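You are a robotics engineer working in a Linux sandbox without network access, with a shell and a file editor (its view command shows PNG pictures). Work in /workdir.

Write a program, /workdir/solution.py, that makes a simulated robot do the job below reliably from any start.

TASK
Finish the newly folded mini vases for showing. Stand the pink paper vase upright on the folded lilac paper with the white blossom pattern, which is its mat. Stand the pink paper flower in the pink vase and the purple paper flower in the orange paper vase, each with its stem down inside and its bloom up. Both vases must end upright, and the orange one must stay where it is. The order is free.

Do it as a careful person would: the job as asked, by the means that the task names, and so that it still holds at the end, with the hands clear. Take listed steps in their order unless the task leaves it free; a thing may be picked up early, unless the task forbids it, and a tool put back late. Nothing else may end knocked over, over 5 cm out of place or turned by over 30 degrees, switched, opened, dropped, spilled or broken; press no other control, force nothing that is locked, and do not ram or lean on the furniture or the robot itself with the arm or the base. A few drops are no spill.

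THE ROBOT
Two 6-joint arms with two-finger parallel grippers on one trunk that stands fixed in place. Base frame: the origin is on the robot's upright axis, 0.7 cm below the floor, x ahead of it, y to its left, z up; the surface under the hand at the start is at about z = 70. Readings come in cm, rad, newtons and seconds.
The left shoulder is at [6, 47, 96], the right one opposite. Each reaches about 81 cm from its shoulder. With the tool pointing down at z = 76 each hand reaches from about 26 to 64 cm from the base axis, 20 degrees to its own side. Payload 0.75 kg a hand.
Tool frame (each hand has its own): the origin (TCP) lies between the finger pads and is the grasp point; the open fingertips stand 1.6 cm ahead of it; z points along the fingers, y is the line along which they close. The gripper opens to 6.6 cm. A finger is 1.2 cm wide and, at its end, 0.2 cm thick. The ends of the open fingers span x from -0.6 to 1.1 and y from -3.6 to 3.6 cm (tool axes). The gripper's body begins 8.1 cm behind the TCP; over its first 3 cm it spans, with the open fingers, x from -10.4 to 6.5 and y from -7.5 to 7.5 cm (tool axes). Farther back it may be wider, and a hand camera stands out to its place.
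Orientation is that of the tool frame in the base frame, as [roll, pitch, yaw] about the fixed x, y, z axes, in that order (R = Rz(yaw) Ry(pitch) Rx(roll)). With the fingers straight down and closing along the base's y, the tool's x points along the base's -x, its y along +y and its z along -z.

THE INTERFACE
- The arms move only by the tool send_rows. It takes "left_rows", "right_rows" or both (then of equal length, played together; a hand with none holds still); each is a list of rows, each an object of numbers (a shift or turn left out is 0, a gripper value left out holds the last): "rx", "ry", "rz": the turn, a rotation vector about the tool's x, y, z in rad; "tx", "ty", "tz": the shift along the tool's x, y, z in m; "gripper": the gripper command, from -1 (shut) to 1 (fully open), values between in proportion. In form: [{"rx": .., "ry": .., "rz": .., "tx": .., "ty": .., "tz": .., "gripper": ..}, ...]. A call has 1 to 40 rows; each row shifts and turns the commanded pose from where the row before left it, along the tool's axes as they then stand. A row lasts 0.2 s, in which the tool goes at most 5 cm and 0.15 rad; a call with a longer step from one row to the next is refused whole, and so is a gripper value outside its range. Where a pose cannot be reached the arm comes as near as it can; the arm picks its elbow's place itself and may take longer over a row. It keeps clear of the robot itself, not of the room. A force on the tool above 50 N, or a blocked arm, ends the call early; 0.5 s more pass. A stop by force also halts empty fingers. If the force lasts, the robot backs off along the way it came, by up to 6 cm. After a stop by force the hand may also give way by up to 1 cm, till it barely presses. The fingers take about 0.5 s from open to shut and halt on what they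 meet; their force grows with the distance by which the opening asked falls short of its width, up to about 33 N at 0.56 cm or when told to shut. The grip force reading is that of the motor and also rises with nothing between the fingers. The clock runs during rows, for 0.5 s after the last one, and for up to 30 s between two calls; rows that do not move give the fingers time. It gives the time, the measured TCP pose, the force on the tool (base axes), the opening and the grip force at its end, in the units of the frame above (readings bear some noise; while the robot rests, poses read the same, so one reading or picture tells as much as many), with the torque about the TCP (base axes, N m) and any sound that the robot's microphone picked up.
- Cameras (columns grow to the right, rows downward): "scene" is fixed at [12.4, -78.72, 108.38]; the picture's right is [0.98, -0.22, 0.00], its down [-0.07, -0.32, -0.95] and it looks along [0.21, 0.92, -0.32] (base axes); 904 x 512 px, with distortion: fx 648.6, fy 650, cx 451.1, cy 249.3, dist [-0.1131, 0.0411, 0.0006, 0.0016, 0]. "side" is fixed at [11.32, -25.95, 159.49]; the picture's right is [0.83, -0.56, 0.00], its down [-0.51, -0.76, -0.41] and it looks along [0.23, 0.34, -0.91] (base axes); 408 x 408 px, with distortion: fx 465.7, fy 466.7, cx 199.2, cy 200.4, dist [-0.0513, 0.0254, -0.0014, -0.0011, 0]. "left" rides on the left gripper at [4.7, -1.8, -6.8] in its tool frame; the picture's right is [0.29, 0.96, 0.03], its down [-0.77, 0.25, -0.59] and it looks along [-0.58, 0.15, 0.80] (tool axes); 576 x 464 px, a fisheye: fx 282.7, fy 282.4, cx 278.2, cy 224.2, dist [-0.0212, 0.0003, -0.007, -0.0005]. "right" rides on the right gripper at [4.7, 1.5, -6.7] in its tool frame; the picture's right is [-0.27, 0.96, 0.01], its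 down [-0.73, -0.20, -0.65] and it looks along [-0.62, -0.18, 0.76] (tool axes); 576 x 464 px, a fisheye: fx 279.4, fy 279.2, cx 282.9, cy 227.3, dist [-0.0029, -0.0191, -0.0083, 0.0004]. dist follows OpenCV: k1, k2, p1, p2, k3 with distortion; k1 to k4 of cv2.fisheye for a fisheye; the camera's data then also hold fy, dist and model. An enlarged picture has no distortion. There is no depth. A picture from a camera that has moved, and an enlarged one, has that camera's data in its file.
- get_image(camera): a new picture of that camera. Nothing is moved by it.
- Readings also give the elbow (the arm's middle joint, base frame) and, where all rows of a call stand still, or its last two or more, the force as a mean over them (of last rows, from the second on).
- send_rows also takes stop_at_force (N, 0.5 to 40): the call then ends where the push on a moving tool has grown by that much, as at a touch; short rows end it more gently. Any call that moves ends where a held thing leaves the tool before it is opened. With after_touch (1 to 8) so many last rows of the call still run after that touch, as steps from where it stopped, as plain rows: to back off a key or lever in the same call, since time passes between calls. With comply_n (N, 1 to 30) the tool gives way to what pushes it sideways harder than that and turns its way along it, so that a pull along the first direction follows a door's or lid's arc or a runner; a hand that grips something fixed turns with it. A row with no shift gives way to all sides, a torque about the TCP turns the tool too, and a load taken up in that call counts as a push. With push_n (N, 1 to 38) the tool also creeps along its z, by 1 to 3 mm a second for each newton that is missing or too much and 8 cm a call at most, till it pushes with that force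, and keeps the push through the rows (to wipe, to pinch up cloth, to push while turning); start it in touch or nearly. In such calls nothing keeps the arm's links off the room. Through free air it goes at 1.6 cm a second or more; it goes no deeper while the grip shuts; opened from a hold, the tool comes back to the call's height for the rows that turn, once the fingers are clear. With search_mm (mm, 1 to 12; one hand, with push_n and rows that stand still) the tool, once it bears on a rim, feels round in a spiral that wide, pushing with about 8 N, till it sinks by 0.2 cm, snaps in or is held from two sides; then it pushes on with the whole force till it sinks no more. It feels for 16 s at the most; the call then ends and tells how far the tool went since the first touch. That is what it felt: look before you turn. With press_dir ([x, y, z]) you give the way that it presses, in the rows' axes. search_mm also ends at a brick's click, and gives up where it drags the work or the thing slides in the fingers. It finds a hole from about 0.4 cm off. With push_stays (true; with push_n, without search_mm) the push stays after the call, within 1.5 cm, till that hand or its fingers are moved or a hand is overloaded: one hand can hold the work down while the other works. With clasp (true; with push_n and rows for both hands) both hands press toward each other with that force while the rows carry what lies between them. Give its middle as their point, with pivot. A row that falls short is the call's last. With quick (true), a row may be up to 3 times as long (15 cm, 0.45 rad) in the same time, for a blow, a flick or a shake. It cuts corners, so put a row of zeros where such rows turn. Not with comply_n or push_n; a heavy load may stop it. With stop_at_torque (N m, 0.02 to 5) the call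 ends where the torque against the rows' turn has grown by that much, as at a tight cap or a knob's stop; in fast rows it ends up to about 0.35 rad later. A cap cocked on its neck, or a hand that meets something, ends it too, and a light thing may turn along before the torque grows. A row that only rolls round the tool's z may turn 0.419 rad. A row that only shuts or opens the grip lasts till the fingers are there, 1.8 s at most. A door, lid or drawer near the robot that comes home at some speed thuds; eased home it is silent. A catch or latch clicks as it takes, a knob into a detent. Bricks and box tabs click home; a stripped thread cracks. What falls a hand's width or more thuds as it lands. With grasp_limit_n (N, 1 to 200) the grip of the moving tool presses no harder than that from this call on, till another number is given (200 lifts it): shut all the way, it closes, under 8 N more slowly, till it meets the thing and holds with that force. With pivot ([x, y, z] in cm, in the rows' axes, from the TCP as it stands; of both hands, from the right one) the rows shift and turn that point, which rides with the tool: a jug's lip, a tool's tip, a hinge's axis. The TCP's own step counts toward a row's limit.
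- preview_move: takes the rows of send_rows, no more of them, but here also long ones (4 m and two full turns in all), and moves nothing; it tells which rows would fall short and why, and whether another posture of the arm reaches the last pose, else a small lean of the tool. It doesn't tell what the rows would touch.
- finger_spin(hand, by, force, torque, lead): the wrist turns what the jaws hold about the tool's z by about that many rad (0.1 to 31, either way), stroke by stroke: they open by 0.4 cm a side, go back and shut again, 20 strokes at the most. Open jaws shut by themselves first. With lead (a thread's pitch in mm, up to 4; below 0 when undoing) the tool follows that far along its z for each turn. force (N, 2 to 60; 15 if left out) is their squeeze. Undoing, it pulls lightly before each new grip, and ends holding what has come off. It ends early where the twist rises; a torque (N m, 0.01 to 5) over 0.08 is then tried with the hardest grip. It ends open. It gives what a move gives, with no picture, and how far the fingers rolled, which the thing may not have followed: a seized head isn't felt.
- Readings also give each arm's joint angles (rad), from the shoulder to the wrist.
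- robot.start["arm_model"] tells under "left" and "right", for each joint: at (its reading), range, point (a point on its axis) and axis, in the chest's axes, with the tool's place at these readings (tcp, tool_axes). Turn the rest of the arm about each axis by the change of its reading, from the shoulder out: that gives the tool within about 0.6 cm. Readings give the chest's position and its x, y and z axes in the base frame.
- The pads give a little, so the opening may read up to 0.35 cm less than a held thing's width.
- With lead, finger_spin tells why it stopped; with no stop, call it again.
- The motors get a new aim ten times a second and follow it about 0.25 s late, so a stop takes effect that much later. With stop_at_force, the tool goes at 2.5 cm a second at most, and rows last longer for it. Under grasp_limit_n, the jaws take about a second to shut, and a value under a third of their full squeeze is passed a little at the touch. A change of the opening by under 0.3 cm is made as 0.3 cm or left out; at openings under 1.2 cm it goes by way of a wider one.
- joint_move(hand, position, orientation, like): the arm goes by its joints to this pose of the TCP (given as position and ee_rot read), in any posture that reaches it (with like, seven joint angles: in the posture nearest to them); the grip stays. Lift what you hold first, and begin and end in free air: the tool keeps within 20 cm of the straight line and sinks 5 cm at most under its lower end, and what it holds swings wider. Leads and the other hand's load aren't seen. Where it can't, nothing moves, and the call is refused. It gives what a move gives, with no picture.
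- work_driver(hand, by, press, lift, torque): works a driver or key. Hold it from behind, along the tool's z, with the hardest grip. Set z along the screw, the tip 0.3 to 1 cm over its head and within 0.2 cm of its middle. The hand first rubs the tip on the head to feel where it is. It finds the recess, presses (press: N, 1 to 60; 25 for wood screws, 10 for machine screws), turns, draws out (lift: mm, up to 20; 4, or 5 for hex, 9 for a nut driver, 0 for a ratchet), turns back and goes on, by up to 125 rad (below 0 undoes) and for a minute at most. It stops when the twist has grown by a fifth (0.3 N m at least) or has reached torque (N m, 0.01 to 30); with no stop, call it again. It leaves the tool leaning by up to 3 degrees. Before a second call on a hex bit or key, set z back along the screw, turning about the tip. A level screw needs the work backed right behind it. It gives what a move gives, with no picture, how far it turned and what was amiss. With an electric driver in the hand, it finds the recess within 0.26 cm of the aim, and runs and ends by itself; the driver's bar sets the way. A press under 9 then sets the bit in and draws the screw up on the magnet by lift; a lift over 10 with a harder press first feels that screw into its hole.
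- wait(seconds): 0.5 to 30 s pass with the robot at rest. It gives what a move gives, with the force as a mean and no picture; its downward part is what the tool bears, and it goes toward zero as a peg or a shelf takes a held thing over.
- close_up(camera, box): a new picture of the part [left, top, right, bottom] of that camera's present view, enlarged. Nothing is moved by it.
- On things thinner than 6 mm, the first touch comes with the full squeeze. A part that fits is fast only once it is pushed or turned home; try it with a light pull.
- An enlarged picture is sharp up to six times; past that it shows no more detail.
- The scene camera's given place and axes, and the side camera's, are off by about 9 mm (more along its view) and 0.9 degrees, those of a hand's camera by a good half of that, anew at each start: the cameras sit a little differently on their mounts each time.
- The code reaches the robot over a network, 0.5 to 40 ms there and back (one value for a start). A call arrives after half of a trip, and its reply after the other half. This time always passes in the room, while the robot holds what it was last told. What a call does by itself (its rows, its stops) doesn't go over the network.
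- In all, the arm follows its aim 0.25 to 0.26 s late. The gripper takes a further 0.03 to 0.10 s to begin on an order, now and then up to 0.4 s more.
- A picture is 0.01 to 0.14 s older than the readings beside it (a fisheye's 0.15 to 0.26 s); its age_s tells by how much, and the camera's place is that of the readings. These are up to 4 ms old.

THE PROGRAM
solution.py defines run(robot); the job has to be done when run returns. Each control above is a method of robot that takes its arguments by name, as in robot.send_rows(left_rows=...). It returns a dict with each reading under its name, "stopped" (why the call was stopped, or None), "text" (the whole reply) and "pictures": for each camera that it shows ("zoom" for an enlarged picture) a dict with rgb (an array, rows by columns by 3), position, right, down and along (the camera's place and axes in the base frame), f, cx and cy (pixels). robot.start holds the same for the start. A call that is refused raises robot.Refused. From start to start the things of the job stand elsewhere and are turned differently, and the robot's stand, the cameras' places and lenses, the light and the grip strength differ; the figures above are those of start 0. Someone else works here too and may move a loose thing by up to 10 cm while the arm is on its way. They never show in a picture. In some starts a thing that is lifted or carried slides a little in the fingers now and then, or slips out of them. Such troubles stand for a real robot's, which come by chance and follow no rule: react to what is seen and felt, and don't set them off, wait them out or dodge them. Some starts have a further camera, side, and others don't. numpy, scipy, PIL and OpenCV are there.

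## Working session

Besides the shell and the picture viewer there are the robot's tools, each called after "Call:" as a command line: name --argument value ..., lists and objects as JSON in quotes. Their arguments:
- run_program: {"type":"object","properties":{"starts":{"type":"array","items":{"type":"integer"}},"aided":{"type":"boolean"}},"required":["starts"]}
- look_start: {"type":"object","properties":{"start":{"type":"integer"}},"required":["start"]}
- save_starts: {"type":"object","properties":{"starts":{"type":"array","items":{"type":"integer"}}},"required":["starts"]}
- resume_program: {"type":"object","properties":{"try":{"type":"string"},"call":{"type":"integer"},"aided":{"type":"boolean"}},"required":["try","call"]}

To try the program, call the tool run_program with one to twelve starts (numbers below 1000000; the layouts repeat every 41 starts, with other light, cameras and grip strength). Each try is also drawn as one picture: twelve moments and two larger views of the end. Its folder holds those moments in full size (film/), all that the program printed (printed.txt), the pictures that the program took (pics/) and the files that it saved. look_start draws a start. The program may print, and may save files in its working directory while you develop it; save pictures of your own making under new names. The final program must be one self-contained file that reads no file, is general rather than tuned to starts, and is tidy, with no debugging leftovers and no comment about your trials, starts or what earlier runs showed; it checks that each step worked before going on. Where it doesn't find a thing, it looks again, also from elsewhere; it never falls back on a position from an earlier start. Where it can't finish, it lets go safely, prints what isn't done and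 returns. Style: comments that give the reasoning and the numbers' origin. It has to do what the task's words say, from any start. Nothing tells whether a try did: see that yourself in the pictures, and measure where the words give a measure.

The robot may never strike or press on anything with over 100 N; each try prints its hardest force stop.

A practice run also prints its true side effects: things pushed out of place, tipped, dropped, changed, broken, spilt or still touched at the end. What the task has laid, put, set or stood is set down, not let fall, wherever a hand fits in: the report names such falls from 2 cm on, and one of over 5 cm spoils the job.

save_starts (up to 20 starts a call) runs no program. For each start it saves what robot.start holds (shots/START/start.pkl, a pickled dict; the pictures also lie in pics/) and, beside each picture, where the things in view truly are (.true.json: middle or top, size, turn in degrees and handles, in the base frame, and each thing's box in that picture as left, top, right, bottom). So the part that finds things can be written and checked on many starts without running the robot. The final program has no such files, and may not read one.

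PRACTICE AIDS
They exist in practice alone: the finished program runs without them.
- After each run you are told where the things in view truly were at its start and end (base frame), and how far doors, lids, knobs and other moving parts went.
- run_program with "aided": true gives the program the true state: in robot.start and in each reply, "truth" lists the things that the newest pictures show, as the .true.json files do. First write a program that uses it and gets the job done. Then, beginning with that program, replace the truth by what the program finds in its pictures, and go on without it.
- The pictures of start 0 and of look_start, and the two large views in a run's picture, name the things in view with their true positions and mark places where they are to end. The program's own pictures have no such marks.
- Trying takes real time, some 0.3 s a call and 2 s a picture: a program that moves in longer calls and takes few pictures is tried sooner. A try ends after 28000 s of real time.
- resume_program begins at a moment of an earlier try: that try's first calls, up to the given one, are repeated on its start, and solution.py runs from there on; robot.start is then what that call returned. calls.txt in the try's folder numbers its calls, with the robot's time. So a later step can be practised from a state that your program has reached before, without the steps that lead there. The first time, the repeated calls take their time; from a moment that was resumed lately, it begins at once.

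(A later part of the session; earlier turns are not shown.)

```bash
cd /workdir && ls && wc -l src/* && cat src/1_geometry.py src/4_arm.py
```

```text
__pycache__
dev
pics
runs
shots
solution.py
src
src_bloomgrip
src_leafgrip
start0
  162 src/1_geometry.py
  206 src/2_vision.py
  155 src/3_estimate.py
  207 src/4_arm.py
  301 src/5_scene.py
  280 src/6_plan.py
  208 src/7_job.py
 1519 total
"""Stand the pink paper vase on its mat, and a paper flower in each of the two vases.

A vase's mouth leaves a flower some 3 mm of room, while the hands are read up to 2 cm wrong. So
the program fits outline models of the things to enlarged pictures, and solves from all of these
sightings together for the things' places and for the errors of the cameras and the arms. A flower
is taken with the hand leaning over its bloom: once the stem hangs down, the hand still points a
little downward and stays off the table. What no arm can bring to its goal in one grip is first
set down somewhere handier.

Lengths are in cm and angles in rad. Poses are 4 x 4 matrices; most helpers also take stacks.
"""
import contextlib
import itertools
from collections import namedtuple

import cv2
import numpy as np
from scipy.spatial import cKDTree
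from scipy.spatial.transform import Rotation

X, Y, Z = np.eye(3)


class Setback(Exception):
    """A step did not work. The job goes on with a fresh look at the table."""


# ---------------------------------------------------------------------------------------------
# Poses
# ---------------------------------------------------------------------------------------------

def shift(offset):
    offset = np.asarray(offset, float)
    pose = np.tile(np.eye(4), offset.shape[:-1] + (1, 1))
    pose[..., :3, 3] = offset
    return pose


def turn(axis, angle=1.0):
    """The turn by the rotation vector axis * angle."""
    vector = np.asarray(axis, float) * np.asarray(angle, float)[..., None]
    pose = shift(np.zeros_like(vector))
    matrix = Rotation.from_rotvec(vector.reshape(-1, 3)).as_matrix()
    pose[..., :3, :3] = matrix.reshape(vector.shape + (3,))
    return pose


def origin(pose):
    return pose[..., :3, 3]


def inverse(pose):
    return np.linalg.inv(pose)


def carried(pose, points):
    """Points of a pose's own frame, in the frame that the pose is given in."""
    return np.atleast_2d(points) @ pose[..., :3, :3].swapaxes(-1, -2) + origin(pose)[..., None, :]


def nudged(pose, change):
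    """The pose shifted by change[:3] and turned about its own origin by change[3:]."""
    at = origin(pose)
    return shift(at + change[..., :3]) @ turn(change[..., 3:]) @ shift(-at) @ pose


def difference(pose, base):
    """The change that nudges base into pose."""
    matrix = pose[..., :3, :3] @ base[..., :3, :3].swapaxes(-1, -2)
    vector = Rotation.from_matrix(matrix.reshape(-1, 3, 3)).as_rotvec().reshape(matrix.shape[:-1])
    return np.concatenate([origin(pose) - origin(base), vector], -1)


def length(vectors):
    return np.linalg.norm(vectors, axis=-1)


def unit(vectors):
    return vectors / length(vectors)[..., None]


def ramp(value, zero, one):
    return np.clip((value - zero) / (one - zero), 0, 1)


def circle(steps):
    return np.arange(steps) * 2 * np.pi / steps


# ---------------------------------------------------------------------------------------------
# Shapes. The figures are the things' proportions, measured from their outlines, for a flower
# 10 cm long. Vases and flowers share one scale, which is found from the pictures.
# ---------------------------------------------------------------------------------------------

VASE_HEIGHT = 5.33
VASE_RADIUS = 2.17          # to the belly and the flaps' tips, across the faces
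STEM_END = -4.98            # a flower's x runs from the stem's end to the bloom, its y to the leaf
STEM_DEPTH = 0.93           # the stem is a strip that stands on its edge
FINGERTIP = np.array([0.32, 0.0, 1.6])      # middle of the fingers' end edges, in the tool frame
TIP_WIDTH = 0.98
FULL_GAP = 6.6


class Shape:
    """Convex parts, each with the name of the mask that it shows in ("own": its own colour)."""

    def __init__(self, parts, shows=lambda points: np.ones(len(points), bool)):
        self.points = np.concatenate([points for points, _ in parts])
        ends = np.cumsum([len(points) for points, _ in parts])
        self.parts = [(np.arange(end - len(points), end), mask)
                      for end, (points, mask) in zip(ends, parts)]
        self.shows = shows      # tells real edges from those where the model is cut off
        self.middle = (self.points.min(0) + self.points.max(0)) / 2
        coloured = np.concatenate([points for points, mask in parts if mask != "green"])
        self.coloured_middle = (coloured.min(0) + coloured.max(0)) / 2


def vase_shape():
    """A square foot, a belly, four flaps and the dark square of the mouth; z is its axis."""
    quarters = turn(Z, circle(4))
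    body = [(1.65, 1.65, 0), (2.155, 0.1, 1.29), (2.155, -0.1, 1.29), (1.515, 1.23, 4.68),
            (1.515, -1.23, 4.68), (1.18, 1.18, VASE_HEIGHT)]
    flap = [(1.18, 1.18, VASE_HEIGHT), (1.18, -1.18, VASE_HEIGHT), (1.57, 1.45, 4.39),
            (1.57, -1.45, 4.39), (VASE_RADIUS, 0, 3.52)]
    return Shape([(carried(quarters, body).reshape(-1, 3), "own"),
                  (carried(quarters, (1.12, 1.12, VASE_HEIGHT)).reshape(-1, 3), "mouth")]
                 + [(points, "own") for points in carried(quarters, flap)])


def flower_parts():
    """A wavy stem, a leaf and seven petals, lying on z = 0."""
    stem = [[(x, y + side * half, z) for side in (-1, 1) for z in (low, high)]
            for x, y, half, low, high in (
                (STEM_END, 0.02, 0.10, 0.02, 0.93), (-4.0, -0.09, 0.13, 0.02, 0.93),
                (-3.2, -0.20, 0.15, 0.02, 0.92), (-2.2, -0.44, 0.17, 0.02, 0.92),
                (-1.2, -0.44, 0.19, 0.02, 0.92), (-0.2, -0.38, 0.20, 0.03, 0.93),
                (0.6, -0.20, 0.22, 0.04, 0.93), (1.4, 0.0, 0.21, 0.09, 0.97),
                (3.13, 0.0, 0.19, 0.20, 1.05))]
    leaf = [(x, y + side, z + edge * half) for side in (-0.015, 0.015) for edge in (-1, 1)
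            for x, y, z, half in ((-3.27, -0.10, 0.46, 0.45), (-1.98, 0.37, 0.54, 0.43),
                                  (-0.86, 0.79, 0.60, 0.39), (-0.06, 1.08, 0.65, 0.02))]
    petal = [(0, 0, 1.14), (0, 0, 0), (1.94, 0, 0), (1.77, 0.37, 0.43), (1.77, -0.37, 0.43),
             (1.33, 0.61, 0.94), (1.33, -0.61, 0.94)]
    petals = carried(shift(3.09 * X) @ turn(Z, 0.831 * np.arange(-3, 4)), petal)
    return ([(np.array(a + b), "green") for a, b in zip(stem, stem[1:])]
            + [(np.array(leaf), "green")] + [(points, "own") for points in petals])


def finger_shape(gap):
    """The last 3 cm of both fingers, in the tool frame."""
    corners = [(-0.17, 0, 1.6), (0.81, 0, 1.6), (-0.17, 0.17, 1.6), (0.81, 0.17, 1.6),
               (-1.25, 0.29, -1.5), (1.72, 0.29, -1.5), (-1.25, 1.57, -1.5), (1.42, 1.57, -1.5)]
    return Shape([(np.array([(x, side * (gap / 2 + y), z) for x, y, z in corners]), "finger")
                  for side in (-1, 1)], shows=lambda points: points[:, 2] > -1.2)


VASE = vase_shape()
FLOWER = Shape(flower_parts())
FLOWER_TOP = Shape([part for part in flower_parts() if part[0][:, 0].min() > -0.5],
                   shows=lambda points: points[:, 0] > 0.4)     # what stands out of a vase


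# ---------------------------------------------------------------------------------------------
# The arms
# ---------------------------------------------------------------------------------------------

JOINTS = [0, 1, 3, 4, 5, 6]     # the third of the seven readings is a joint that cannot move
BRISK, GENTLE, SLOW = 3.0, 1.0, 0.35        # cm a row at the most; a row lasts 0.2 s
LEAST_STEP = 0.3        # the gripper makes no smaller changes
TOUCHING, HOLDING = 0.35, 0.9       # N; empty fingers read up to 0.3, a thing weighs some 0.02


class Arm:
    """Waist, shoulder, elbow, and a roll-pitch-roll wrist whose axes meet in one point."""

    def __init__(self, robot, name, estimate):
        self.robot, self.name, self.estimate = robot, name, estimate
        model = robot.start["arm_model"][name]
        shoulder, elbow, wrist = np.array(model["point"])[[1, 3, 5]]
        self.shoulder = shoulder + robot.start["chest position"]
        self.upper, self.fore, self.hand = length(np.diff([shoulder, elbow, wrist, model["tcp"]], axis=0))
        # The upper arm is cranked: at a reading of zero the elbow stands this far forward.
        self.crank = np.arccos((elbow - shoulder)[2] / self.upper) * np.sign(
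            np.cross(Z, elbow - shoulder) @ model["axis"][1]) - model["at"][1]
        self.mirror = np.sign(model["axis"][0][2])      # waist and rolls count the other way on one arm
        self.limits = np.array(model["range"])[JOINTS].T
        # The true hand is off by an error in each joint's zero, most at the wrist, and by a shift.
        self.index = estimate.unknowns([0.025, 0.012, 0.012, 0.06, 0.05, 0.05, 0.6, 0.6, 0.4])
        self.read(robot.start)
        self.aim = self.joints
        self.other = None
        # Friction stops a joint short of its aim, by this much when it moves down (first row) or
        # up its scale. The shoulder bears the arm's weight. These are refined as the arm moves.
        self.lag = np.array([[-2, -26, -3, -3, -3, -4], [2, 8, 8, 3, 3, 4]]) / 1000

    def read(self, reply):
        self.joints = np.array(reply[self.name + "_joint angles"])[JOINTS]
        self.gap = reply[self.name + "_finger_gap"]
        self.squeeze = reply[self.name + "_grip_force"]

    def links(self, joints):
        """Elbow and tool pose of the faultless arm."""
        waist, lift, bend, roll, pitch, spin = np.moveaxis(joints, -1, 0)
        root = shift(self.shoulder) @ turn(Z, self.mirror * waist)
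        elbow = root @ turn(Y, lift + self.crank) @ shift(self.upper * Z)
        wrist = elbow @ turn(Y, bend - self.crank) @ shift(self.fore * Z)
        return elbow, (wrist @ turn(Z, self.mirror * roll) @ turn(Y, pitch)
                       @ turn(Z, self.mirror * spin) @ shift(self.hand * Z))

    def tool(self, joints=None, values=None):
        """Where the tool truly is at these joint readings."""
        errors = (self.estimate.values if values is None else values)[..., self.index]
        joints = self.joints if joints is None else joints
        return shift(errors[..., 6:]) @ self.links(joints + errors[..., :6])[1]

    def wrist_joints(self, wrist):
        """Readings of waist, shoulder and elbow that bring the wrist there, or nearest to it."""
        errors = self.estimate.values[self.index]
        x, y, z = np.moveaxis(wrist - errors[6:] - self.shoulder, -1, 0)
        cosine = (x * x + y * y + z * z - self.upper ** 2 - self.fore ** 2) / (2 * self.upper * self.fore)
        bend = np.arccos(np.clip(cosine, -1, 1))
        lift = (np.arctan2(np.hypot(x, y), z)
                - np.arctan2(self.fore * np.sin(bend), self.upper + self.fore * np.cos(bend)))
        return np.stack([self.mirror * np.arctan2(y, x), lift - self.crank, bend + self.crank], -1) - errors[:3]

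    def solve(self, pose):
        """Joint readings for a true tool pose. The wrist always bends the same way, so that no
        path has to pass through the straight wrist, where both rolls would have to flip."""
        errors = self.estimate.values[self.index]
        first = self.wrist_joints(origin(pose) - self.hand * pose[..., :3, 2])
        waist, lift, bend = np.moveaxis(first + errors[:3], -1, 0)
        rest = turn(Y, -lift - bend) @ turn(Z, -self.mirror * waist) @ pose
        last = np.stack([self.mirror * np.arctan2(rest[..., 1, 2], rest[..., 0, 2]),
                         np.arccos(np.clip(rest[..., 2, 2], -1, 1)),
                         self.mirror * np.arctan2(rest[..., 2, 1], -rest[..., 2, 0])], -1)
        return np.concatenate([first, last - errors[3:6]], -1)

    def leeway(self, joints):
        """The least angle left to a joint's end, the stretched elbow or the straight wrist."""
        low, high = self.limits.copy()
        low[2], low[4] = self.crank + 0.15, 0.15
        return np.minimum(joints - low, high - joints).min(-1)

    def balls(self, joints, gap):
        """Centres and radii of balls that fill the fingers, the gripper and the arm."""
        side = gap / 2
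        pairs = [(0.3, side + 0.2, 1.0, 0.6), (0.3, side + 0.6, -0.5, 1.1),         # fingertips
                 (-0.6, side + 1.1, -2.5, 1.1), (1.1, side + 1.1, -2.5, 1.1),
                 (-1.2, side + 1.6, -5.2, 1.5), (1.7, side + 1.6, -5.2, 1.5),
                 (0.3, 6.0, -9.0, 2.2), (-1.5, 2.3, -9.3, 2.2), (1.3, 2.3, -9.3, 2.2),     # rail
                 (5.5, 1.4, -8.1, 1.8),                                             # hand camera
                 (-9.7, 1.0, -11.5, 1.9), (-7.2, 1.0, -12.4, 1.9)]                  # bracket
        own = np.array([(x, sign * y, z, radius) for x, y, z, radius in pairs for sign in (-1, 1)]
                       + [(-4, 0, -12.5, 2.3), (-0.7, 0, -12.5, 2.8), (0, 0, -16, 3.4),
                          (0, 0, -self.hand, 3.8)])
        hand = carried(self.tool(joints), own[:, :3])
        elbow = origin(self.links(joints)[0])[..., None, :]
        shares = np.linspace(0, 1, 6)[1:-1, None]
        arm = [elbow + (hand[..., -1:, :] - elbow) * shares, elbow,
               elbow + (self.shoulder - elbow) * shares]
        return np.concatenate([hand] + arm, -2), np.append(own[:, 3], [4.5] * 9)

    def send(self, rows, **options):
        for first in range(0, len(rows), 40):
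            reply = self.robot.send_rows(**{self.name + "_rows": rows[first:first + 40]}, **options)
            self.read(reply)
            self.other.read(reply)
            if reply["stopped"]:
                # A stop resets the aims that rows count from to where the hands are.
                self.aim, self.other.aim = self.joints, self.other.joints
                raise Setback(f"the {self.name} arm stopped: {reply['stopped']}")

    def follow(self, path, pace):
        """Go along a path of joint readings, easing in and out, and aiming ahead of the friction."""
        path = np.vstack([self.joints, path])
        poses = self.links(path)[1]
        steps = difference(poses[1:], poses[:-1])
        # Turning the hand or a joint counts as if it swung a lever of 28 or 22 cm.
        way = np.append(0, np.cumsum(1e-6 + np.max([length(steps[:, :3]), 28 * length(steps[:, 3:]),
                                                    22 * np.abs(np.diff(path, axis=0)).max(1)], 0)))
        count = int(way[-1] / pace) + 4
        speed = np.minimum(np.minimum(np.arange(count) + 1, count - np.arange(count)), 4)
        marks = np.cumsum(speed) / speed.sum() * way[-1]
        stations = np.column_stack([np.interp(marks, way, column) for column in path.T])
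        lead, sense, rows = self.aim - self.joints, np.zeros(6, int), []
        for previous, station in zip([self.joints, *stations], stations):
            moving = station != previous
            sense[moving] = np.sign(station - previous)[moving]
            lead[moving] = self.lag[(sense + 1) // 2, range(6)][moving]
            rows += self.rows_to(station + lead)
        self.send(rows)
        short = path[-1] - self.joints
        if np.abs(short).max() > 0.06:      # far more than friction leaves
            self.aim = self.joints
            raise Setback(f"the {self.name} arm did not get where it was sent")
        for joint in np.flatnonzero(sense):
            # The light wrist joints stick and slip at random, so little is learnt from them.
            gain = 0.7 if joint < 3 else 0.3
            self.lag[(sense[joint] + 1) // 2, joint] += gain * np.clip(short[joint], -0.01, 0.01)

    def rows_to(self, aim):
        """The row that takes the aim there; two or more where one would be too long."""
        step = inverse(self.links(self.aim)[1]) @ self.links(aim)[1]
        change = difference(step, np.eye(4))
        if length(change[:3]) > 4.8 or length(change[3:]) > 0.145:
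            return self.rows_to((self.aim + aim) / 2) + self.rows_to(aim)
        self.aim = aim
        return [dict(zip(("tx", "ty", "tz", "rx", "ry", "rz"),
                         map(float, (*change[:3] / 100, *change[3:]))))]

    def line(self, goal):
        """Joint readings along the straight way to a pose; None if it leaves the arm's range."""
        start = self.tool()
        shares = np.linspace(0, 1, 13)[1:, None]
        path = self.solve(nudged(start, difference(goal, start) * shares))
        jump = np.abs(np.diff([self.joints, *path], axis=0)).max()
        return path if self.leeway(path).min() > 0 and jump < 0.4 else None

    def glide(self, goal, pace=GENTLE):
        path = self.line(goal)
        if path is None:
            raise Setback(f"the {self.name} arm cannot go on from here")
        self.follow(path, pace)

    def settle(self, goal):
        """Glide to a pose, and correct till the fingertips are within 1.2 mm of their goal."""
        lag = self.lag.copy()
        self.glide(goal, SLOW)
        joints = self.solve(goal)
        for _ in range(5):
            if length(carried(goal, FINGERTIP) - carried(self.tool(), FINGERTIP))[0] < 0.12:
                return
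            # The readings step by 1.5 mrad; a joint that near is better left at rest.
            self.follow(np.where(np.abs(joints - self.joints) > 0.0015, joints, self.joints), SLOW)
        self.lag = lag      # something may be in the way, which must not be learnt as friction

    def set_fingers(self, gap):
        # A light thing that rocks between the fingers is taken for lost, which only ends the call.
        with contextlib.suppress(Setback):
            self.send([{"gripper": float(min(2 * gap / FULL_GAP - 1, 1))}])
        if abs(self.gap - gap) > LEAST_STEP / 2:        # now and then the gripper begins 0.4 s late
            self.read(self.robot.wait(seconds=0.5))

    def open_to(self, gap):
        """Set the opening; a small first step lets go without a flick."""
        for step in (min(self.gap + 0.4, gap), gap, gap):
            if abs(step - self.gap) > LEAST_STEP:
                self.set_fingers(step)

    def pinch(self, widest):
        """Close till a light squeeze is felt. False if there is nothing of about this width.

        The paper dents under a few newtons, less than the robot's own force limit lets pass at
        the touch. So the gap is set by position: down to the widest that the thing can be, then
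        1 mm tighter each time, coming from a wider gap to make so small a change.
        """
        for gap in widest - 0.1 * np.arange(9):
            steps = max(int((self.gap - gap) / LEAST_STEP) - 1, 2)
            self.set_fingers(gap + steps * LEAST_STEP)
            for _ in range(steps):
                # Fingers that halt wider than asked go on to their full squeeze. A step that is
                # asked short, and rounded up by the gripper, keeps them from that.
                if self.gap > gap + LEAST_STEP / 2:
                    self.set_fingers(self.gap - 0.75 * LEAST_STEP)
                if self.squeeze > HOLDING:
                    return True
        return False
```

```bash
cd /workdir && cat src/5_scene.py
```

```text
# ---------------------------------------------------------------------------------------------
# Finding the things
# ---------------------------------------------------------------------------------------------

STEM_DOWN = turn(Y, -np.pi / 2)


class Thing:
    """Something to be moved, with the place where it was last seen."""

    def __init__(self, colour, vase=None):
        self.colour, self.vase = colour, vase       # a flower belongs in a vase
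        self.name = f"the {colour} {type(self).__name__.lower()}"
        self.place = None
        self.found = False      # whether the latest look or search showed it
        self.planted = False    # whether it was last seen standing in its vase

    @property
    def holder(self):
        return self.place and self.place.holder

    def pose(self):
        return self.place.pose()

    def upright(self):
        return self.pose()[2, 2] > 0.96


class Vase(Thing):
    shape = VASE
    area = 18       # cm2 of its colour in a picture
    width = 4.3     # the most that it measures between the fingers
    symmetries = turn(Z, circle(4))
    # The ways it can rest: as it should, and knocked over onto a face or an edge.
    attitudes = (turn(Z, circle(16)[:4]),
                 np.concatenate([turn(Z, circle(16)) @ turn(Y, 1.65) @ turn(Z, roll)
                                 for roll in (0, np.pi / 4)]))
    balls = np.array([(0, 0, 1.6, 2.5), (0, 0, 3.6, 2.4)])      # centres and radii that fill it


class Flower(Thing):
    shape = FLOWER
    area = 6
    width = 3.75
    symmetries = turn(Z, [0.0])
    attitudes = (turn(Z, circle(30)), turn(Z, circle(30)) @ turn(X, np.pi))     # face up, face down
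    balls = np.array([(-4.4, 0, 0.5, 0.7), (-3.2, -0.1, 0.5, 0.7), (-1.9, 0, 0.5, 0.9),
                      (-0.4, 0.2, 0.5, 1.1), (1.0, 0, 0.5, 0.7), (3.1, 0, 0.5, 2.0)])


Mat = namedtuple("Mat", "pose length")      # x runs along it; a square folded in half
MAT_HEIGHT = 0.2        # the upper sheet bulges a little


class Scene:
    """What the cameras show of the table."""

    def __init__(self, robot, estimate, arms):
        self.estimate, self.arms = estimate, arms
        riders = {arm.name: arm for arm in arms}
        self.cameras = [Camera(robot, name, estimate, riders.get(name))
                        for name in robot.start["pictures"]]
        orange, pink = Vase("orange"), Vase("pink")
        self.things = [orange, pink, Flower("pink", pink), Flower("purple", orange)]
        self.mat = None
        self.mat_found = False
        self.clutter = np.zeros((0, 3))
        self.footholds = []     # x and y of places where something has rested

    def survey(self):
        pictures = self.overview()
        for thing in self.things:
            self.locate(thing, pictures)
        self.mat_found = self.find_mat(pictures)
        self.map_clutter(pictures)
        resting = [thing.pose() for thing in self.things if thing.found]
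        for pose in resting + [self.mat.pose] * self.mat_found if self.mat else resting:
            if all(length(pose[:2, 3] - known) > 5 for known in self.footholds):
                self.footholds.append(pose[:2, 3])

    def middle(self):
        """The middle of the work: of the things seen, or else where the fixed cameras look."""
        spots = [origin(thing.pose()) for thing in self.things if thing.place]
        return np.mean(spots or [self.on_table(camera, Z) for camera in self.cameras
                                 if not camera.arm], 0)

    def on_table(self, camera, ray, height=0.0):
        """Where a ray of a camera comes down to this height over the table."""
        pose = camera.pose()
        ray = pose[:3, :3] @ ray
        return origin(pose) + ray * (self.estimate.table + height - pose[2, 3]) / min(ray[2], -0.01)

    def points(self, thing, own=None):
        own = thing.shape.points if own is None else np.asarray(own)
        return carried(thing.pose(), own * self.estimate.scale)

    def height(self, thing):
        """Of a thing's lowest point over the table."""
        return self.points(thing)[:, 2].min() - self.estimate.table

    def inside_mat(self, points):
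        """How far points lie inside the mat's edge; negative outside."""
        own = np.abs(carried(inverse(self.mat.pose), points)[..., :2])
        return (self.mat.length / np.array([2, 4]) - own).min(-1)

    def camera_of(self, arm):
        return next(camera for camera in self.cameras if camera.arm is arm)

    def overview(self):
        return {camera: camera.picture() for camera in self.cameras}

    # Vases and flowers

    def fit(self, camera, picture, shape, colour, guesses):
        fitter = OutlineFitter(picture, shape, colour, self.estimate.scale)
        return fitter.best(inverse(camera.pose()) @ guesses, 2.5)

    def measure(self, thing, shape, guesses):
        """Fit a shape near the guesses with every camera, and note the place. False if in vain."""
        points = carried(guesses, shape.points * self.estimate.scale).reshape(-1, 3)
        fits = {}
        for camera in self.cameras:
            picture = camera.close_up(points, 3.0 if len(guesses) == 1 else 1.5)
            fit = picture and self.fit(camera, picture, shape, thing.colour, guesses)
            if fit and fit.seen > 0.3 and fit.match > 0.6:
                fits[camera] = fit
        return self.note(thing, fits)

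    def look(self, thing):
        """Measure a thing anew near its last place."""
        guesses = thing.pose()[None]
        if thing.holder:        # it may have swung about the line between the fingertips
            tips = thing.holder.tool() @ shift(FINGERTIP)
            guesses = tips @ turn(Y, np.linspace(-0.9, 0.9, 13)) @ inverse(tips) @ guesses
        return self.measure(thing, thing.shape, guesses)

    def look_in_vase(self, flower):
        """Measure a flower that has settled against its vase's rim, leaning and turned any way."""
        if not (flower.vase.place and flower.vase.upright()):
            return False
        bloom = FLOWER.coloured_middle * self.estimate.scale
        leans = turn([(0, 0, 0), Y, -Y, Z, -Z], 0.3)[:, None] @ turn(X, circle(12))
        return self.measure(flower, FLOWER_TOP, (
            flower.vase.pose() @ shift((bloom[0] - STEM_END * self.estimate.scale) * Z)
            @ STEM_DOWN @ leans.reshape(-1, 4, 4) @ shift(-bloom)))

    def locate(self, thing, pictures=None):
        """Find a thing that no hand holds: where it was, in its vase, or anywhere else."""
        if thing.place and not thing.planted and self.look(thing):
            return True
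        thing.planted = bool(thing.place and thing.vase and self.look_in_vase(thing))
        return thing.planted or self.search(thing, pictures or self.overview())

    def search(self, thing, pictures):
        """Look for a thing wherever a picture shows a patch of its colour. False if in vain."""
        fits = {}
        for camera, whole in pictures.items():
            for spot in self.patches(thing, camera, whole)[:3]:
                fit = self.examine(thing, camera, spot)
                # More must show than in a look, as other things have the same colours.
                if fit and fit.seen > 0.55 and fit.match > 0.65:
                    fits[camera] = fit
                    break
        return self.note(thing, fits)

    def patches(self, thing, camera, picture):
        """Spots within reach that show the thing's colour, the likeliest size first."""
        mask = cv2.morphologyEx(picture.mask(thing.colour), cv2.MORPH_CLOSE, np.ones((3, 3)))
        _, _, stats, centres = cv2.connectedComponentsWithStats((mask > 0.5).astype(np.uint8))
        ranked = []
        for pixels, centre in zip(stats[1:, cv2.CC_STAT_AREA], centres[1:]):
            spot = self.on_table(camera, picture.ray(centre), thing.shape.coloured_middle[2])
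            area = pixels * (length(spot - origin(camera.pose())) / picture.focal[0]) ** 2
            oddness = abs(np.log(area / thing.area / self.estimate.scale ** 2))
            if oddness < 1.7 and min(length(spot - arm.shoulder) for arm in self.arms) < 110:
                ranked.append((oddness + length(spot - self.middle()) / 50, spot))
        return [spot for _, spot in sorted(ranked, key=lambda pair: pair[0])]

    def examine(self, thing, camera, spot):
        """The best fit of a thing, in any attitude, to a close-up of one spot."""
        picture = camera.close_up(spot[None], 1.1 * np.ptp(thing.shape.points, axis=0).max())
        if not picture:
            return None
        # Until things have been seen, the table's height and so their distance is vague.
        known = any(other.place for other in self.things)
        factors = np.array([0.93, 1.07] if known else [0.75, 0.87, 1, 1.15, 1.33])
        eye = origin(camera.pose())
        spots = shift(eye + (spot - eye) * factors[:, None])[:, None]
        back = shift(-thing.shape.coloured_middle * self.estimate.scale)
        fits = [self.fit(camera, picture, thing.shape, thing.colour,
                         (spots @ attitudes @ back).reshape(-1, 4, 4)) for attitudes in thing.attitudes]
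        return max((fit for fit in fits if fit), key=lambda fit: fit.seen, default=None)

    def note(self, thing, fits):
        """Give a thing a new place from the fits of one moment."""
        thing.found = False
        if fits:
            clearest = max(fits, key=lambda camera: fits[camera].seen)
            pose = clearest.pose() @ fits[clearest].pose
            place = self.new_place(thing, pose)
            sightings = []
            for camera, fit in fits.items():
                twins = fit.pose @ thing.symmetries
                apart = length(difference(camera.pose() @ twins, pose)[:, 3:])
                if apart.min() < 0.5:
                    fit = fit._replace(pose=twins[apart.argmin()])
                    sightings.append(Sighting(camera, place, fit, self.estimate.scale))
            if self.estimate.add(sightings):
                thing.place, thing.found = place, True
        return thing.found

    def new_place(self, thing, pose):
        if thing.holder:        # it can slide and swing along the fingers' faces, hardly across
            return Place(self.estimate, thing.pose(), [0.6, 0.25, 0.6, 0.2, 0.4, 0.2], thing.holder)
        if pose[2, 2] < 0.96:
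            return Place(self.estimate, pose, [3, 3, 3, 0.5, 0.5, 0.5])
        # What rests the right way up stands level on the table, or nearly level on the mat.
        on_mat = self.mat and self.inside_mat(carried(pose, thing.shape.points)).max() > 0
        height, play = (MAT_HEIGHT, 0.15) if on_mat else (0.0, 0.04)
        level = (shift((*pose[:2, 3], self.estimate.table + height))
                 @ turn(Z, np.arctan2(pose[1, 0], pose[0, 0])))
        return Place(self.estimate, level, [30, 30, play, play / 4, play / 4, 1])

    def sight_fingers(self, arm):
        """Tie a hand's camera to its fingers, which show against the bright table."""
        camera = self.camera_of(arm)
        shape = finger_shape(arm.gap)
        picture = camera.close_up(carried(arm.tool(), shape.points), 1.0)
        guess = inverse(camera.pose()) @ arm.tool()
        fit = picture and OutlineFitter(picture, shape, None, 1.0).best(
            shift(np.outer([-1, 0, 1], Z)) @ guess, 0.8)
        if fit and fit.seen > 0.5:
            place = Place(self.estimate, arm.tool(), [0.01] * 3 + [0.002] * 3, arm)
            self.estimate.add([Sighting(camera, place, fit)])

    # The mat and whatever else is on the table

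    def grid(self, middle, half, step, height):
        offsets = np.arange(-half, half + step / 2, step)
        x, y = np.meshgrid(middle[0] + offsets, middle[1] + offsets)
        return np.dstack([x, y, np.full_like(x, self.estimate.table + height)])

    def lilac_map(self, pictures, grid):
        """How lilac the table is at each grid point (0 to 1), and whether any camera sees it."""
        total, weight = np.zeros((2, *grid.shape[:2]), np.float32)
        for camera, picture in pictures.items():
            pixels, inside = camera.pixels(grid)
            red, green, blue = cv2.split(picture.rgb)
            tinge = sampled((red + blue - 2 * green) / (red + blue + 0.01), pixels)
            pale = ((picture.value > 0.4) & (picture.saturation < 0.27)
                    & (picture.mask("pink") < 0.2)).astype(np.float32)
            plain = inside & (sampled(cv2.erode(pale, np.ones((5, 5))), pixels) > 0.5)
            if plain.any():
                # The print fades from a tinge of 0.15 to 0.05 over the table's own.
                total += plain * ramp(tinge - np.percentile(tinge[plain], 40), 0, 0.07)
                weight += plain
        return total / np.maximum(weight, 1), weight > 0

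    def find_mat(self, pictures):
        """Find the most lilac patch, then the 2:1 rectangle that best outlines it."""
        grid = self.grid(self.middle(), 50, 0.5, MAT_HEIGHT)
        lilac, _ = self.lilac_map(pictures, grid)
        standing_out = cv2.blur(lilac, (11, 11)) - cv2.blur(lilac, (51, 51))
        grid = self.grid(grid.reshape(-1, 3)[standing_out.argmax()], 18, 0.25, MAT_HEIGHT)
        lilac, seen = self.lilac_map(pictures, grid)
        votes = (seen * (lilac - 0.35)).astype(np.float32)
        offsets = self.grid((0, 0), 12, 0.25, 0)
        best = 0
        for side, angle in itertools.product(np.arange(12, 20.5, 0.7), circle(120)[:60]):
            own = np.abs(offsets @ turn(Z, angle)[:3, :2])
            area = ramp((side / np.array([2, 4]) - own).min(-1), -0.125, 0.125)
            scores = cv2.filter2D(votes, -1, area.astype(np.float32), borderType=cv2.BORDER_CONSTANT)
            # Over a third of it must be seen lilac.
            if scores.max() > max(best, 0.22 * area.sum()):
                best = scores.max()
                self.mat = Mat(shift(grid.reshape(-1, 3)[scores.argmax()]) @ turn(Z, angle), side)
        return bool(best)

    def map_clutter(self, pictures):
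        """Points over the table that every camera shows in one colour: something stands there."""
        grid = np.concatenate([self.grid(self.middle(), 45, 1.0, height) for height in range(2, 15)])
        witnesses, free, hues = 0, False, 0
        for camera, picture in pictures.items():
            pixels, inside = camera.pixels(grid)
            coloured = (picture.saturation > 0.38) & (picture.value > 0.08)
            hue = np.dstack([np.cos(np.radians(picture.hue)), np.sin(np.radians(picture.hue))])
            # Blurring keeps thin things from being lost between cameras that are a little off.
            hue = sampled(cv2.blur(hue * coloured[..., None], (5, 5)), pixels)
            shows = inside & (length(hue) > 0.05)
            free = free | inside & ~shows & (sampled(picture.value, pixels) > 0.4)
            witnesses = witnesses + shows
            hues = hues + unit(hue + 1e-9) * shows[..., None]
        points = grid[~free & (witnesses > 1) & (length(hues) > 0.93 * witnesses)]
        for thing in self.things:
            if thing.place and len(points):
                points = points[cKDTree(self.points(thing)).query(points)[0] > 2.5]
        # Pale things, such as the swabs in a vase, may stand out of whatever is tall.
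        tall = points[points[:, 2] > self.estimate.table + 3.5]
        self.clutter = np.concatenate([points, tall + 3.5 * Z])
```

```bash
cd /workdir && cat src/6_plan.py
```

```text
# ---------------------------------------------------------------------------------------------
# Choosing grips, goals and routes
# ---------------------------------------------------------------------------------------------

STANDOFF = 7.0      # a hand stops this far from a thing to look: past its top, with 3 cm to spare
BEAM = np.array([(-25, -62, 77), (17, 62, 83.5)])       # corners of the beam that bears the arms

Move = namedtuple("Move", "cost arm grip target")       # grip: the tool in the thing's frame


def backed_off(tool, distance=STANDOFF):
    """The tool drawn back half way between its own axis and straight up."""
    return shift(distance * unit(Z - tool[..., :3, 2])) @ tool


def withdrawn(tool):
    """The tool drawn back along its own axis, which frees the fingers from a thing's sides."""
    return tool @ shift(-STANDOFF * Z)


def shortfall(value, enough):
    """The cost of having less than enough: 0 if there is enough, 1 if there is nothing."""
    return np.maximum(1 - value / enough, 0) ** 2


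class Planner:
    """Costs of hand poses for one arm, given where everything else now stands."""

    def __init__(self, scene, arm, ignored=()):
        self.scene, self.arm = scene, arm
        scale = scene.estimate.scale
        centres, radii = arm.other.balls(arm.other.joints, arm.other.gap)
        # The other arm may not be calibrated yet, and a fixed camera has a stand.
        self.balls = [*zip(centres[::2], radii[::2] + 3)]
        self.balls += [(origin(camera.pose()), 10) for camera in scene.cameras if not camera.arm]
        for thing in scene.things:
            if thing.place and not thing.holder and thing not in ignored:
                self.balls += zip(scene.points(thing, thing.balls[:, :3]), thing.balls[:, 3] * scale)
        self.clutter = cKDTree(scene.clutter)

    def crowding(self, centres, radii):
        """The cost of balls being near known things, the beam or clutter."""
        gaps = length(centres - centres.clip(*BEAM))
        for centre, radius in self.balls:
            gaps = np.minimum(gaps, length(centres - centre) - radius)
        gap = (gaps - radii).min(-1)
        # The clutter is mapped on the large side, so it is shunned but not forbidden.
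        loose_gap = (self.clutter.query(centres, distance_upper_bound=8)[0] - radii).min(-1)
        return 6 * shortfall(gap, 2.5) + 100 * (gap < 0) + 3 * shortfall(loose_gap, 2.5)

    def strain(self, joints, gap):
        """The cost of postures; 100 or more where the arm can't or mustn't take them."""
        leeway = self.arm.leeway(joints)
        cost = 2 * shortfall(leeway.clip(0), 0.4) + 1000.0 * (leeway < 0)
        able = leeway >= 0
        if able.any():
            centres, radii = self.arm.balls(joints[able], gap)
            # The fingertips' four balls are left out: they are meant to come down to the table.
            height = (centres[..., 2] - radii)[:, 4:].min(-1) - self.scene.estimate.table
            cost[able] += self.crowding(centres, radii) + 6 * shortfall(height, 2.5) + 100 * (height < 0.3)
        return cost

    def cost(self, tools, gap, rise=0.0):
        """The cost of taking a thing at these tool poses or, from a rise, of setting it down."""
        stops = [tools] + ([shift(rise * Z) @ tools, withdrawn(tools)] if rise else [backed_off(tools)])
        joints = self.arm.solve(np.array(stops))
        flips = np.abs(joints - joints[0]).max((0, -1)) > 1.0
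        # A margin for the corrections that the next look will bring.
        tight = self.arm.leeway(joints).min(0) < 0.08
        return self.strain(joints, gap).max(0) + 100 * flips + 8 * tight

    def route(self, goal, load=None):
        """The cheapest of several ways to a pose: straight or joint by joint, low or high."""
        arm, scale = self.arm, self.scene.estimate.scale
        start, end = arm.tool(), arm.solve(goal)
        times = np.linspace(0, 1, 41)[1:, None]
        arch = np.sin(np.pi / 2 * np.minimum(ramp(times, 0, 0.25), ramp(times, 1, 0.75)))
        shares = (1 - np.cos(np.pi * ramp(times, 0.05, 0.95))) / 2
        straight = nudged(start, difference(goal, start) * shares)
        paths, costs = [], []
        for lift in (0, 3, 6, 10, 15, 22):
            swung = arm.joints + (end - arm.joints) * shares
            swung[:, 1:2] -= arch * lift / 50       # the shoulder lifts the hand at some 50 cm
            paths += [arm.solve(shift(arch * lift * Z) @ straight), swung]
        for path in paths:
            tools = arm.tool(path)
            cost = self.strain(path, arm.gap)
            if load:
                centres = carried(tools @ inverse(start) @ load.pose(), load.balls[:, :3] * scale)
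                radii = load.balls[:, 3] * scale
                height = (centres[..., 2] - radii).min(-1) - self.scene.estimate.table
                # Clear of the table, but no higher than need be, in case it slips.
                cost += self.crowding(centres, radii + 0.5) + 6 * shortfall(height, 1.5) + height / 20
            # A hand that is too near to something already may leave, in the way's first third.
            cost[:13] -= np.logical_and.accumulate(cost[:13] >= 100) * np.minimum(cost[:13] // 100, 3) * 100
            steps = np.abs(np.diff([arm.joints, *path], axis=0)).max(1)
            way = length(np.diff(origin(tools), axis=0)).sum()
            costs.append(cost.max() + cost.mean() + way / 100 + steps.sum() / 5 + 1000 * (steps.max() > 0.4))
        if min(costs) >= 100:
            raise Setback(f"no clear way for the {arm.name} arm")
        return paths[np.argmin(costs)]


def opening(thing, scale):
    """How far the fingers open to take a thing: 1 cm to spare on each side, if they can."""
    return min(thing.width * scale + 2.0, FULL_GAP)


def grips(thing, scale):
    """Tool poses in the thing's frame that take it as it now lies, and what each one costs."""
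    down = turn(Y, np.pi) @ shift(-FINGERTIP)
    if isinstance(thing, Vase):
        # Across two faces or two edges. The fingers' ends can snag the thin wall, so the hand
        # leans and reaches past the middle. From straight above it only takes the stiffer edges.
        rounds, leans = np.meshgrid(range(8), np.radians([-65, -52, -40, -27, 0, 27, 40, 52, 65]))
        beyond = np.where(leans == 0, 0.5, 2.7)[..., None] * scale
        poses = (shift(3.2 * scale * Z) @ turn(Z, rounds * np.pi / 4) @ turn(Y, leans)
                 @ shift(-beyond * Z) @ down)
        costs = 2 * (np.abs(leans) - 0.7) ** 2 + np.where(rounds % 2, 0, 0.3 + 100 * (leans == 0))
    else:
        # The stem is too thin to be pinched unharmed, and goes into the vase. So the fingers close
        # on the tips of the two petals that stand square to it. These lie low: the fingers' lower
        # corner comes to 2.5 mm over the table, whichever face of the flower is up.
        leans, sides = np.meshgrid(np.radians([-40, -25, 0, 10, 17, 25, 35]), circle(2))
        spot = shift(2.9 * scale * X)
        if thing.pose()[2, 2] < 0:
            spot = spot @ shift(STEM_DEPTH * scale * Z) @ turn(X, np.pi)
        corner = TIP_WIDTH / 2 * np.sin(leans)[..., None]
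        poses = spot @ shift((0.25 + np.abs(corner)) * Z - corner * X) @ turn(Y, leans) @ turn(Z, sides) @ down
        # With its camera on the stem's side, the hand later sees the stem go into the vase.
        costs = 4 * np.maximum(np.abs(leans) - 0.4, 0) ** 2 + 0.6 * (sides > 0)
    poses, costs = poses.reshape(-1, 4, 4), costs.ravel()
    usable = (costs < 100) & (np.abs((thing.pose() @ poses)[:, 2, 1]) < 0.4)    # closing sideways
    return poses[usable], costs[usable]


# A target offers poses for a thing, with their costs. The thing comes down to one of them in
# stages, at the heights that "rises" gives, and "look" measures the target anew at each stage.

class OnMat:
    vase, play = None, 1.0      # play: how far beside its goal a thing may start to come down

    def __init__(self, scene):
        self.scene = scene

    def poses(self, grip):
        """In the mat's middle if that can be; 1.5 mm high rather than pressed into the paper."""
        along, angles = (grid.ravel() for grid in np.meshgrid([0, -0.2, 0.2], circle(24)))
        spots = np.outer(along * self.scene.mat.length, X) + 0.15 * Z
        return self.scene.mat.pose @ shift(spots) @ turn(Z, angles), 10 * np.abs(along)

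    def rises(self, grip):
        return 2.5, 1.0

    def look(self):
        return self.scene.find_mat(self.scene.overview())


class InVase:
    play = 0.25

    def __init__(self, scene, vase):
        self.scene, self.vase = scene, vase

    def at_rim(self, grip):
        """The flower's x at the rim, once the fingertips are 3 mm from it or the end from the floor."""
        corners = carried(grip, FINGERTIP + np.outer([-0.5, 0.5], TIP_WIDTH * X))
        return min(*corners[:, 0], (STEM_END + VASE_HEIGHT - 0.2) * self.scene.estimate.scale) - 0.3

    def poses(self, grip):
        """Stem and leaf are centred in the mouth; they have most room square to its sides."""
        scale = self.scene.estimate.scale
        centred = shift((-self.at_rim(grip), -0.05 * scale, -0.5 * scale))
        mouth = self.vase.pose() @ shift(VASE_HEIGHT * scale * Z)
        return mouth @ turn(Z, circle(24)) @ STEM_DOWN @ centred, 0.3 * np.sin(2 * circle(24)) ** 2

    def rises(self, grip):
        """With the stem's end well over the rim, just over it, and inside."""
        depth = self.at_rim(grip) - STEM_END * self.scene.estimate.scale
        return depth + 3.5, depth + 1.0, depth / 2

    def look(self):
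        return self.scene.locate(self.vase) and self.vase.upright()


class OnTable:
    vase, play = None, 1.0

    def __init__(self, spots, costs):
        self.spots, self.costs = spots, costs

    def poses(self, grip):
        return self.spots, self.costs

    def rises(self, grip):
        return (2.5,)

    def look(self):
        return True


def free_spots(scene, thing, resting):
    """Poses to set a thing down in for a while, as it rested before, and their costs. They lie
    between places where things have stood, so they are surely on the table."""
    between = [a + (b - a) * share for a, b in itertools.product(scene.footholds, repeat=2)
               for share in np.linspace(0, 1, 7)]
    spots = np.unique(np.round(np.array(between) / 4) * 4, axis=0)
    poses = (shift(np.column_stack([spots, np.full(len(spots), 0.1)]))[:, None]
             @ turn(Z, circle(12)) @ shift(-origin(resting) * (X + Y)) @ resting).reshape(-1, 4, 4)
    scale = scene.estimate.scale
    centres, radii = carried(poses, thing.balls[:, :3] * scale), thing.balls[:, 3] * scale + 1
    costs = Planner(scene, thing.holder or scene.arms[0], [thing]).crowding(centres, radii)
    if scene.mat:
        costs += 5 * (scene.inside_mat(centres) + radii > 0).any(-1)
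    free = costs <= max(costs.min(), 99)
    return poses[free], costs[free]


def goal_costs(planner, thing, target, grip):
    scale = planner.scene.estimate.scale
    poses, costs = target.poses(grip)
    costs = costs + planner.crowding(carried(poses, thing.balls[:, :3] * scale), thing.balls[:, 3] * scale)
    return poses, costs + planner.cost(poses @ grip, FULL_GAP, target.rises(grip)[0])


def best_move(scene, thing, target, earlier):
    """The cheapest move to the target or, if two moves cost much less, the first of these.

    Each earlier move of this thing makes a further detour dearer, and its own grip too, so that
    the job doesn't go round in circles.
    """
    detour_cost = 3.0 * (len(earlier) + 1)
    gap = opening(thing, scene.estimate.scale)
    holds, hold_costs = grips(thing, scene.estimate.scale)
    planners = [Planner(scene, arm, [thing, target.vase]) for arm in scene.arms]
    taking = np.array([Planner(scene, arm, [thing]).cost(thing.pose() @ holds, gap)
                       for arm in scene.arms]) + hold_costs
    for move in earlier:
        same = length(difference(holds, move.grip)) < 0.05
        taking[scene.arms.index(move.arm), same] += 1.5
    putting = np.array([[goal_costs(planner, thing, target, grip)[1].min() for grip in holds]
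                        for planner in planners])
    arm, hold = np.unravel_index((taking + putting).argmin(), taking.shape)
    move = Move((taking + putting).min(), scene.arms[arm], holds[hold], target)
    if move.cost > taking.min() + detour_cost:
        spots, spot_costs = free_spots(scene, thing, thing.pose())
        there = np.array([[Planner(scene, arm, [thing]).cost(spots @ grip, gap) for grip in holds]
                          for arm in scene.arms])
        onward = spot_costs + (there + (hold_costs + putting)[..., None]).min((0, 1))
        total = taking[..., None] + there + onward + detour_cost
        if total.min() < move.cost:
            arm, hold, _ = np.unravel_index(total.argmin(), total.shape)
            move = Move(total.min(), scene.arms[arm], holds[hold], OnTable(spots, onward))
    if move.cost >= 100:
        raise Setback(f"no hand can take {thing.name} to its place")
    return move


def lookout(scene, arm, reach):
    """A pose at this distance from the shoulder from which the hand's camera faces the work,
    clear of it and of the fixed cameras' lines of sight."""
    middle = scene.middle()
    aside = np.linspace(-1.2, 1.2, 13)
    bearings = np.arctan2(*(middle - arm.shoulder)[1::-1]) + aside
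    spots = arm.shoulder + reach * turn(Z, bearings)[:, :3, 0] + 8 * Z
    # The camera is toed in, to look through between the fingers.
    along = scene.camera_of(arm).mount[:3, 2]
    headings = np.arctan2(*(middle - spots).T[1::-1]) - np.arctan2(along[1], -along[0])
    tools = shift(spots) @ turn(Z, headings) @ turn(Y, np.pi - 0.3)
    joints = arm.solve(tools)
    centres, radii = arm.balls(joints, FULL_GAP)
    ends = [middle] + [origin(thing.pose()) for thing in scene.things if thing.place]
    sights = np.concatenate([np.linspace(origin(camera.pose()), end, 40) for end in ends
                             for camera in scene.cameras if not camera.arm])
    view = (cKDTree(sights).query(centres)[0] - radii).min(-1)
    costs = (Planner(scene, arm).strain(joints, FULL_GAP) + 3 * shortfall(view, 10)
             + 8 * shortfall(length((spots - middle)[:, :2]), 40) + 0.5 * aside ** 2)
    return tools[costs.argmin()]
```

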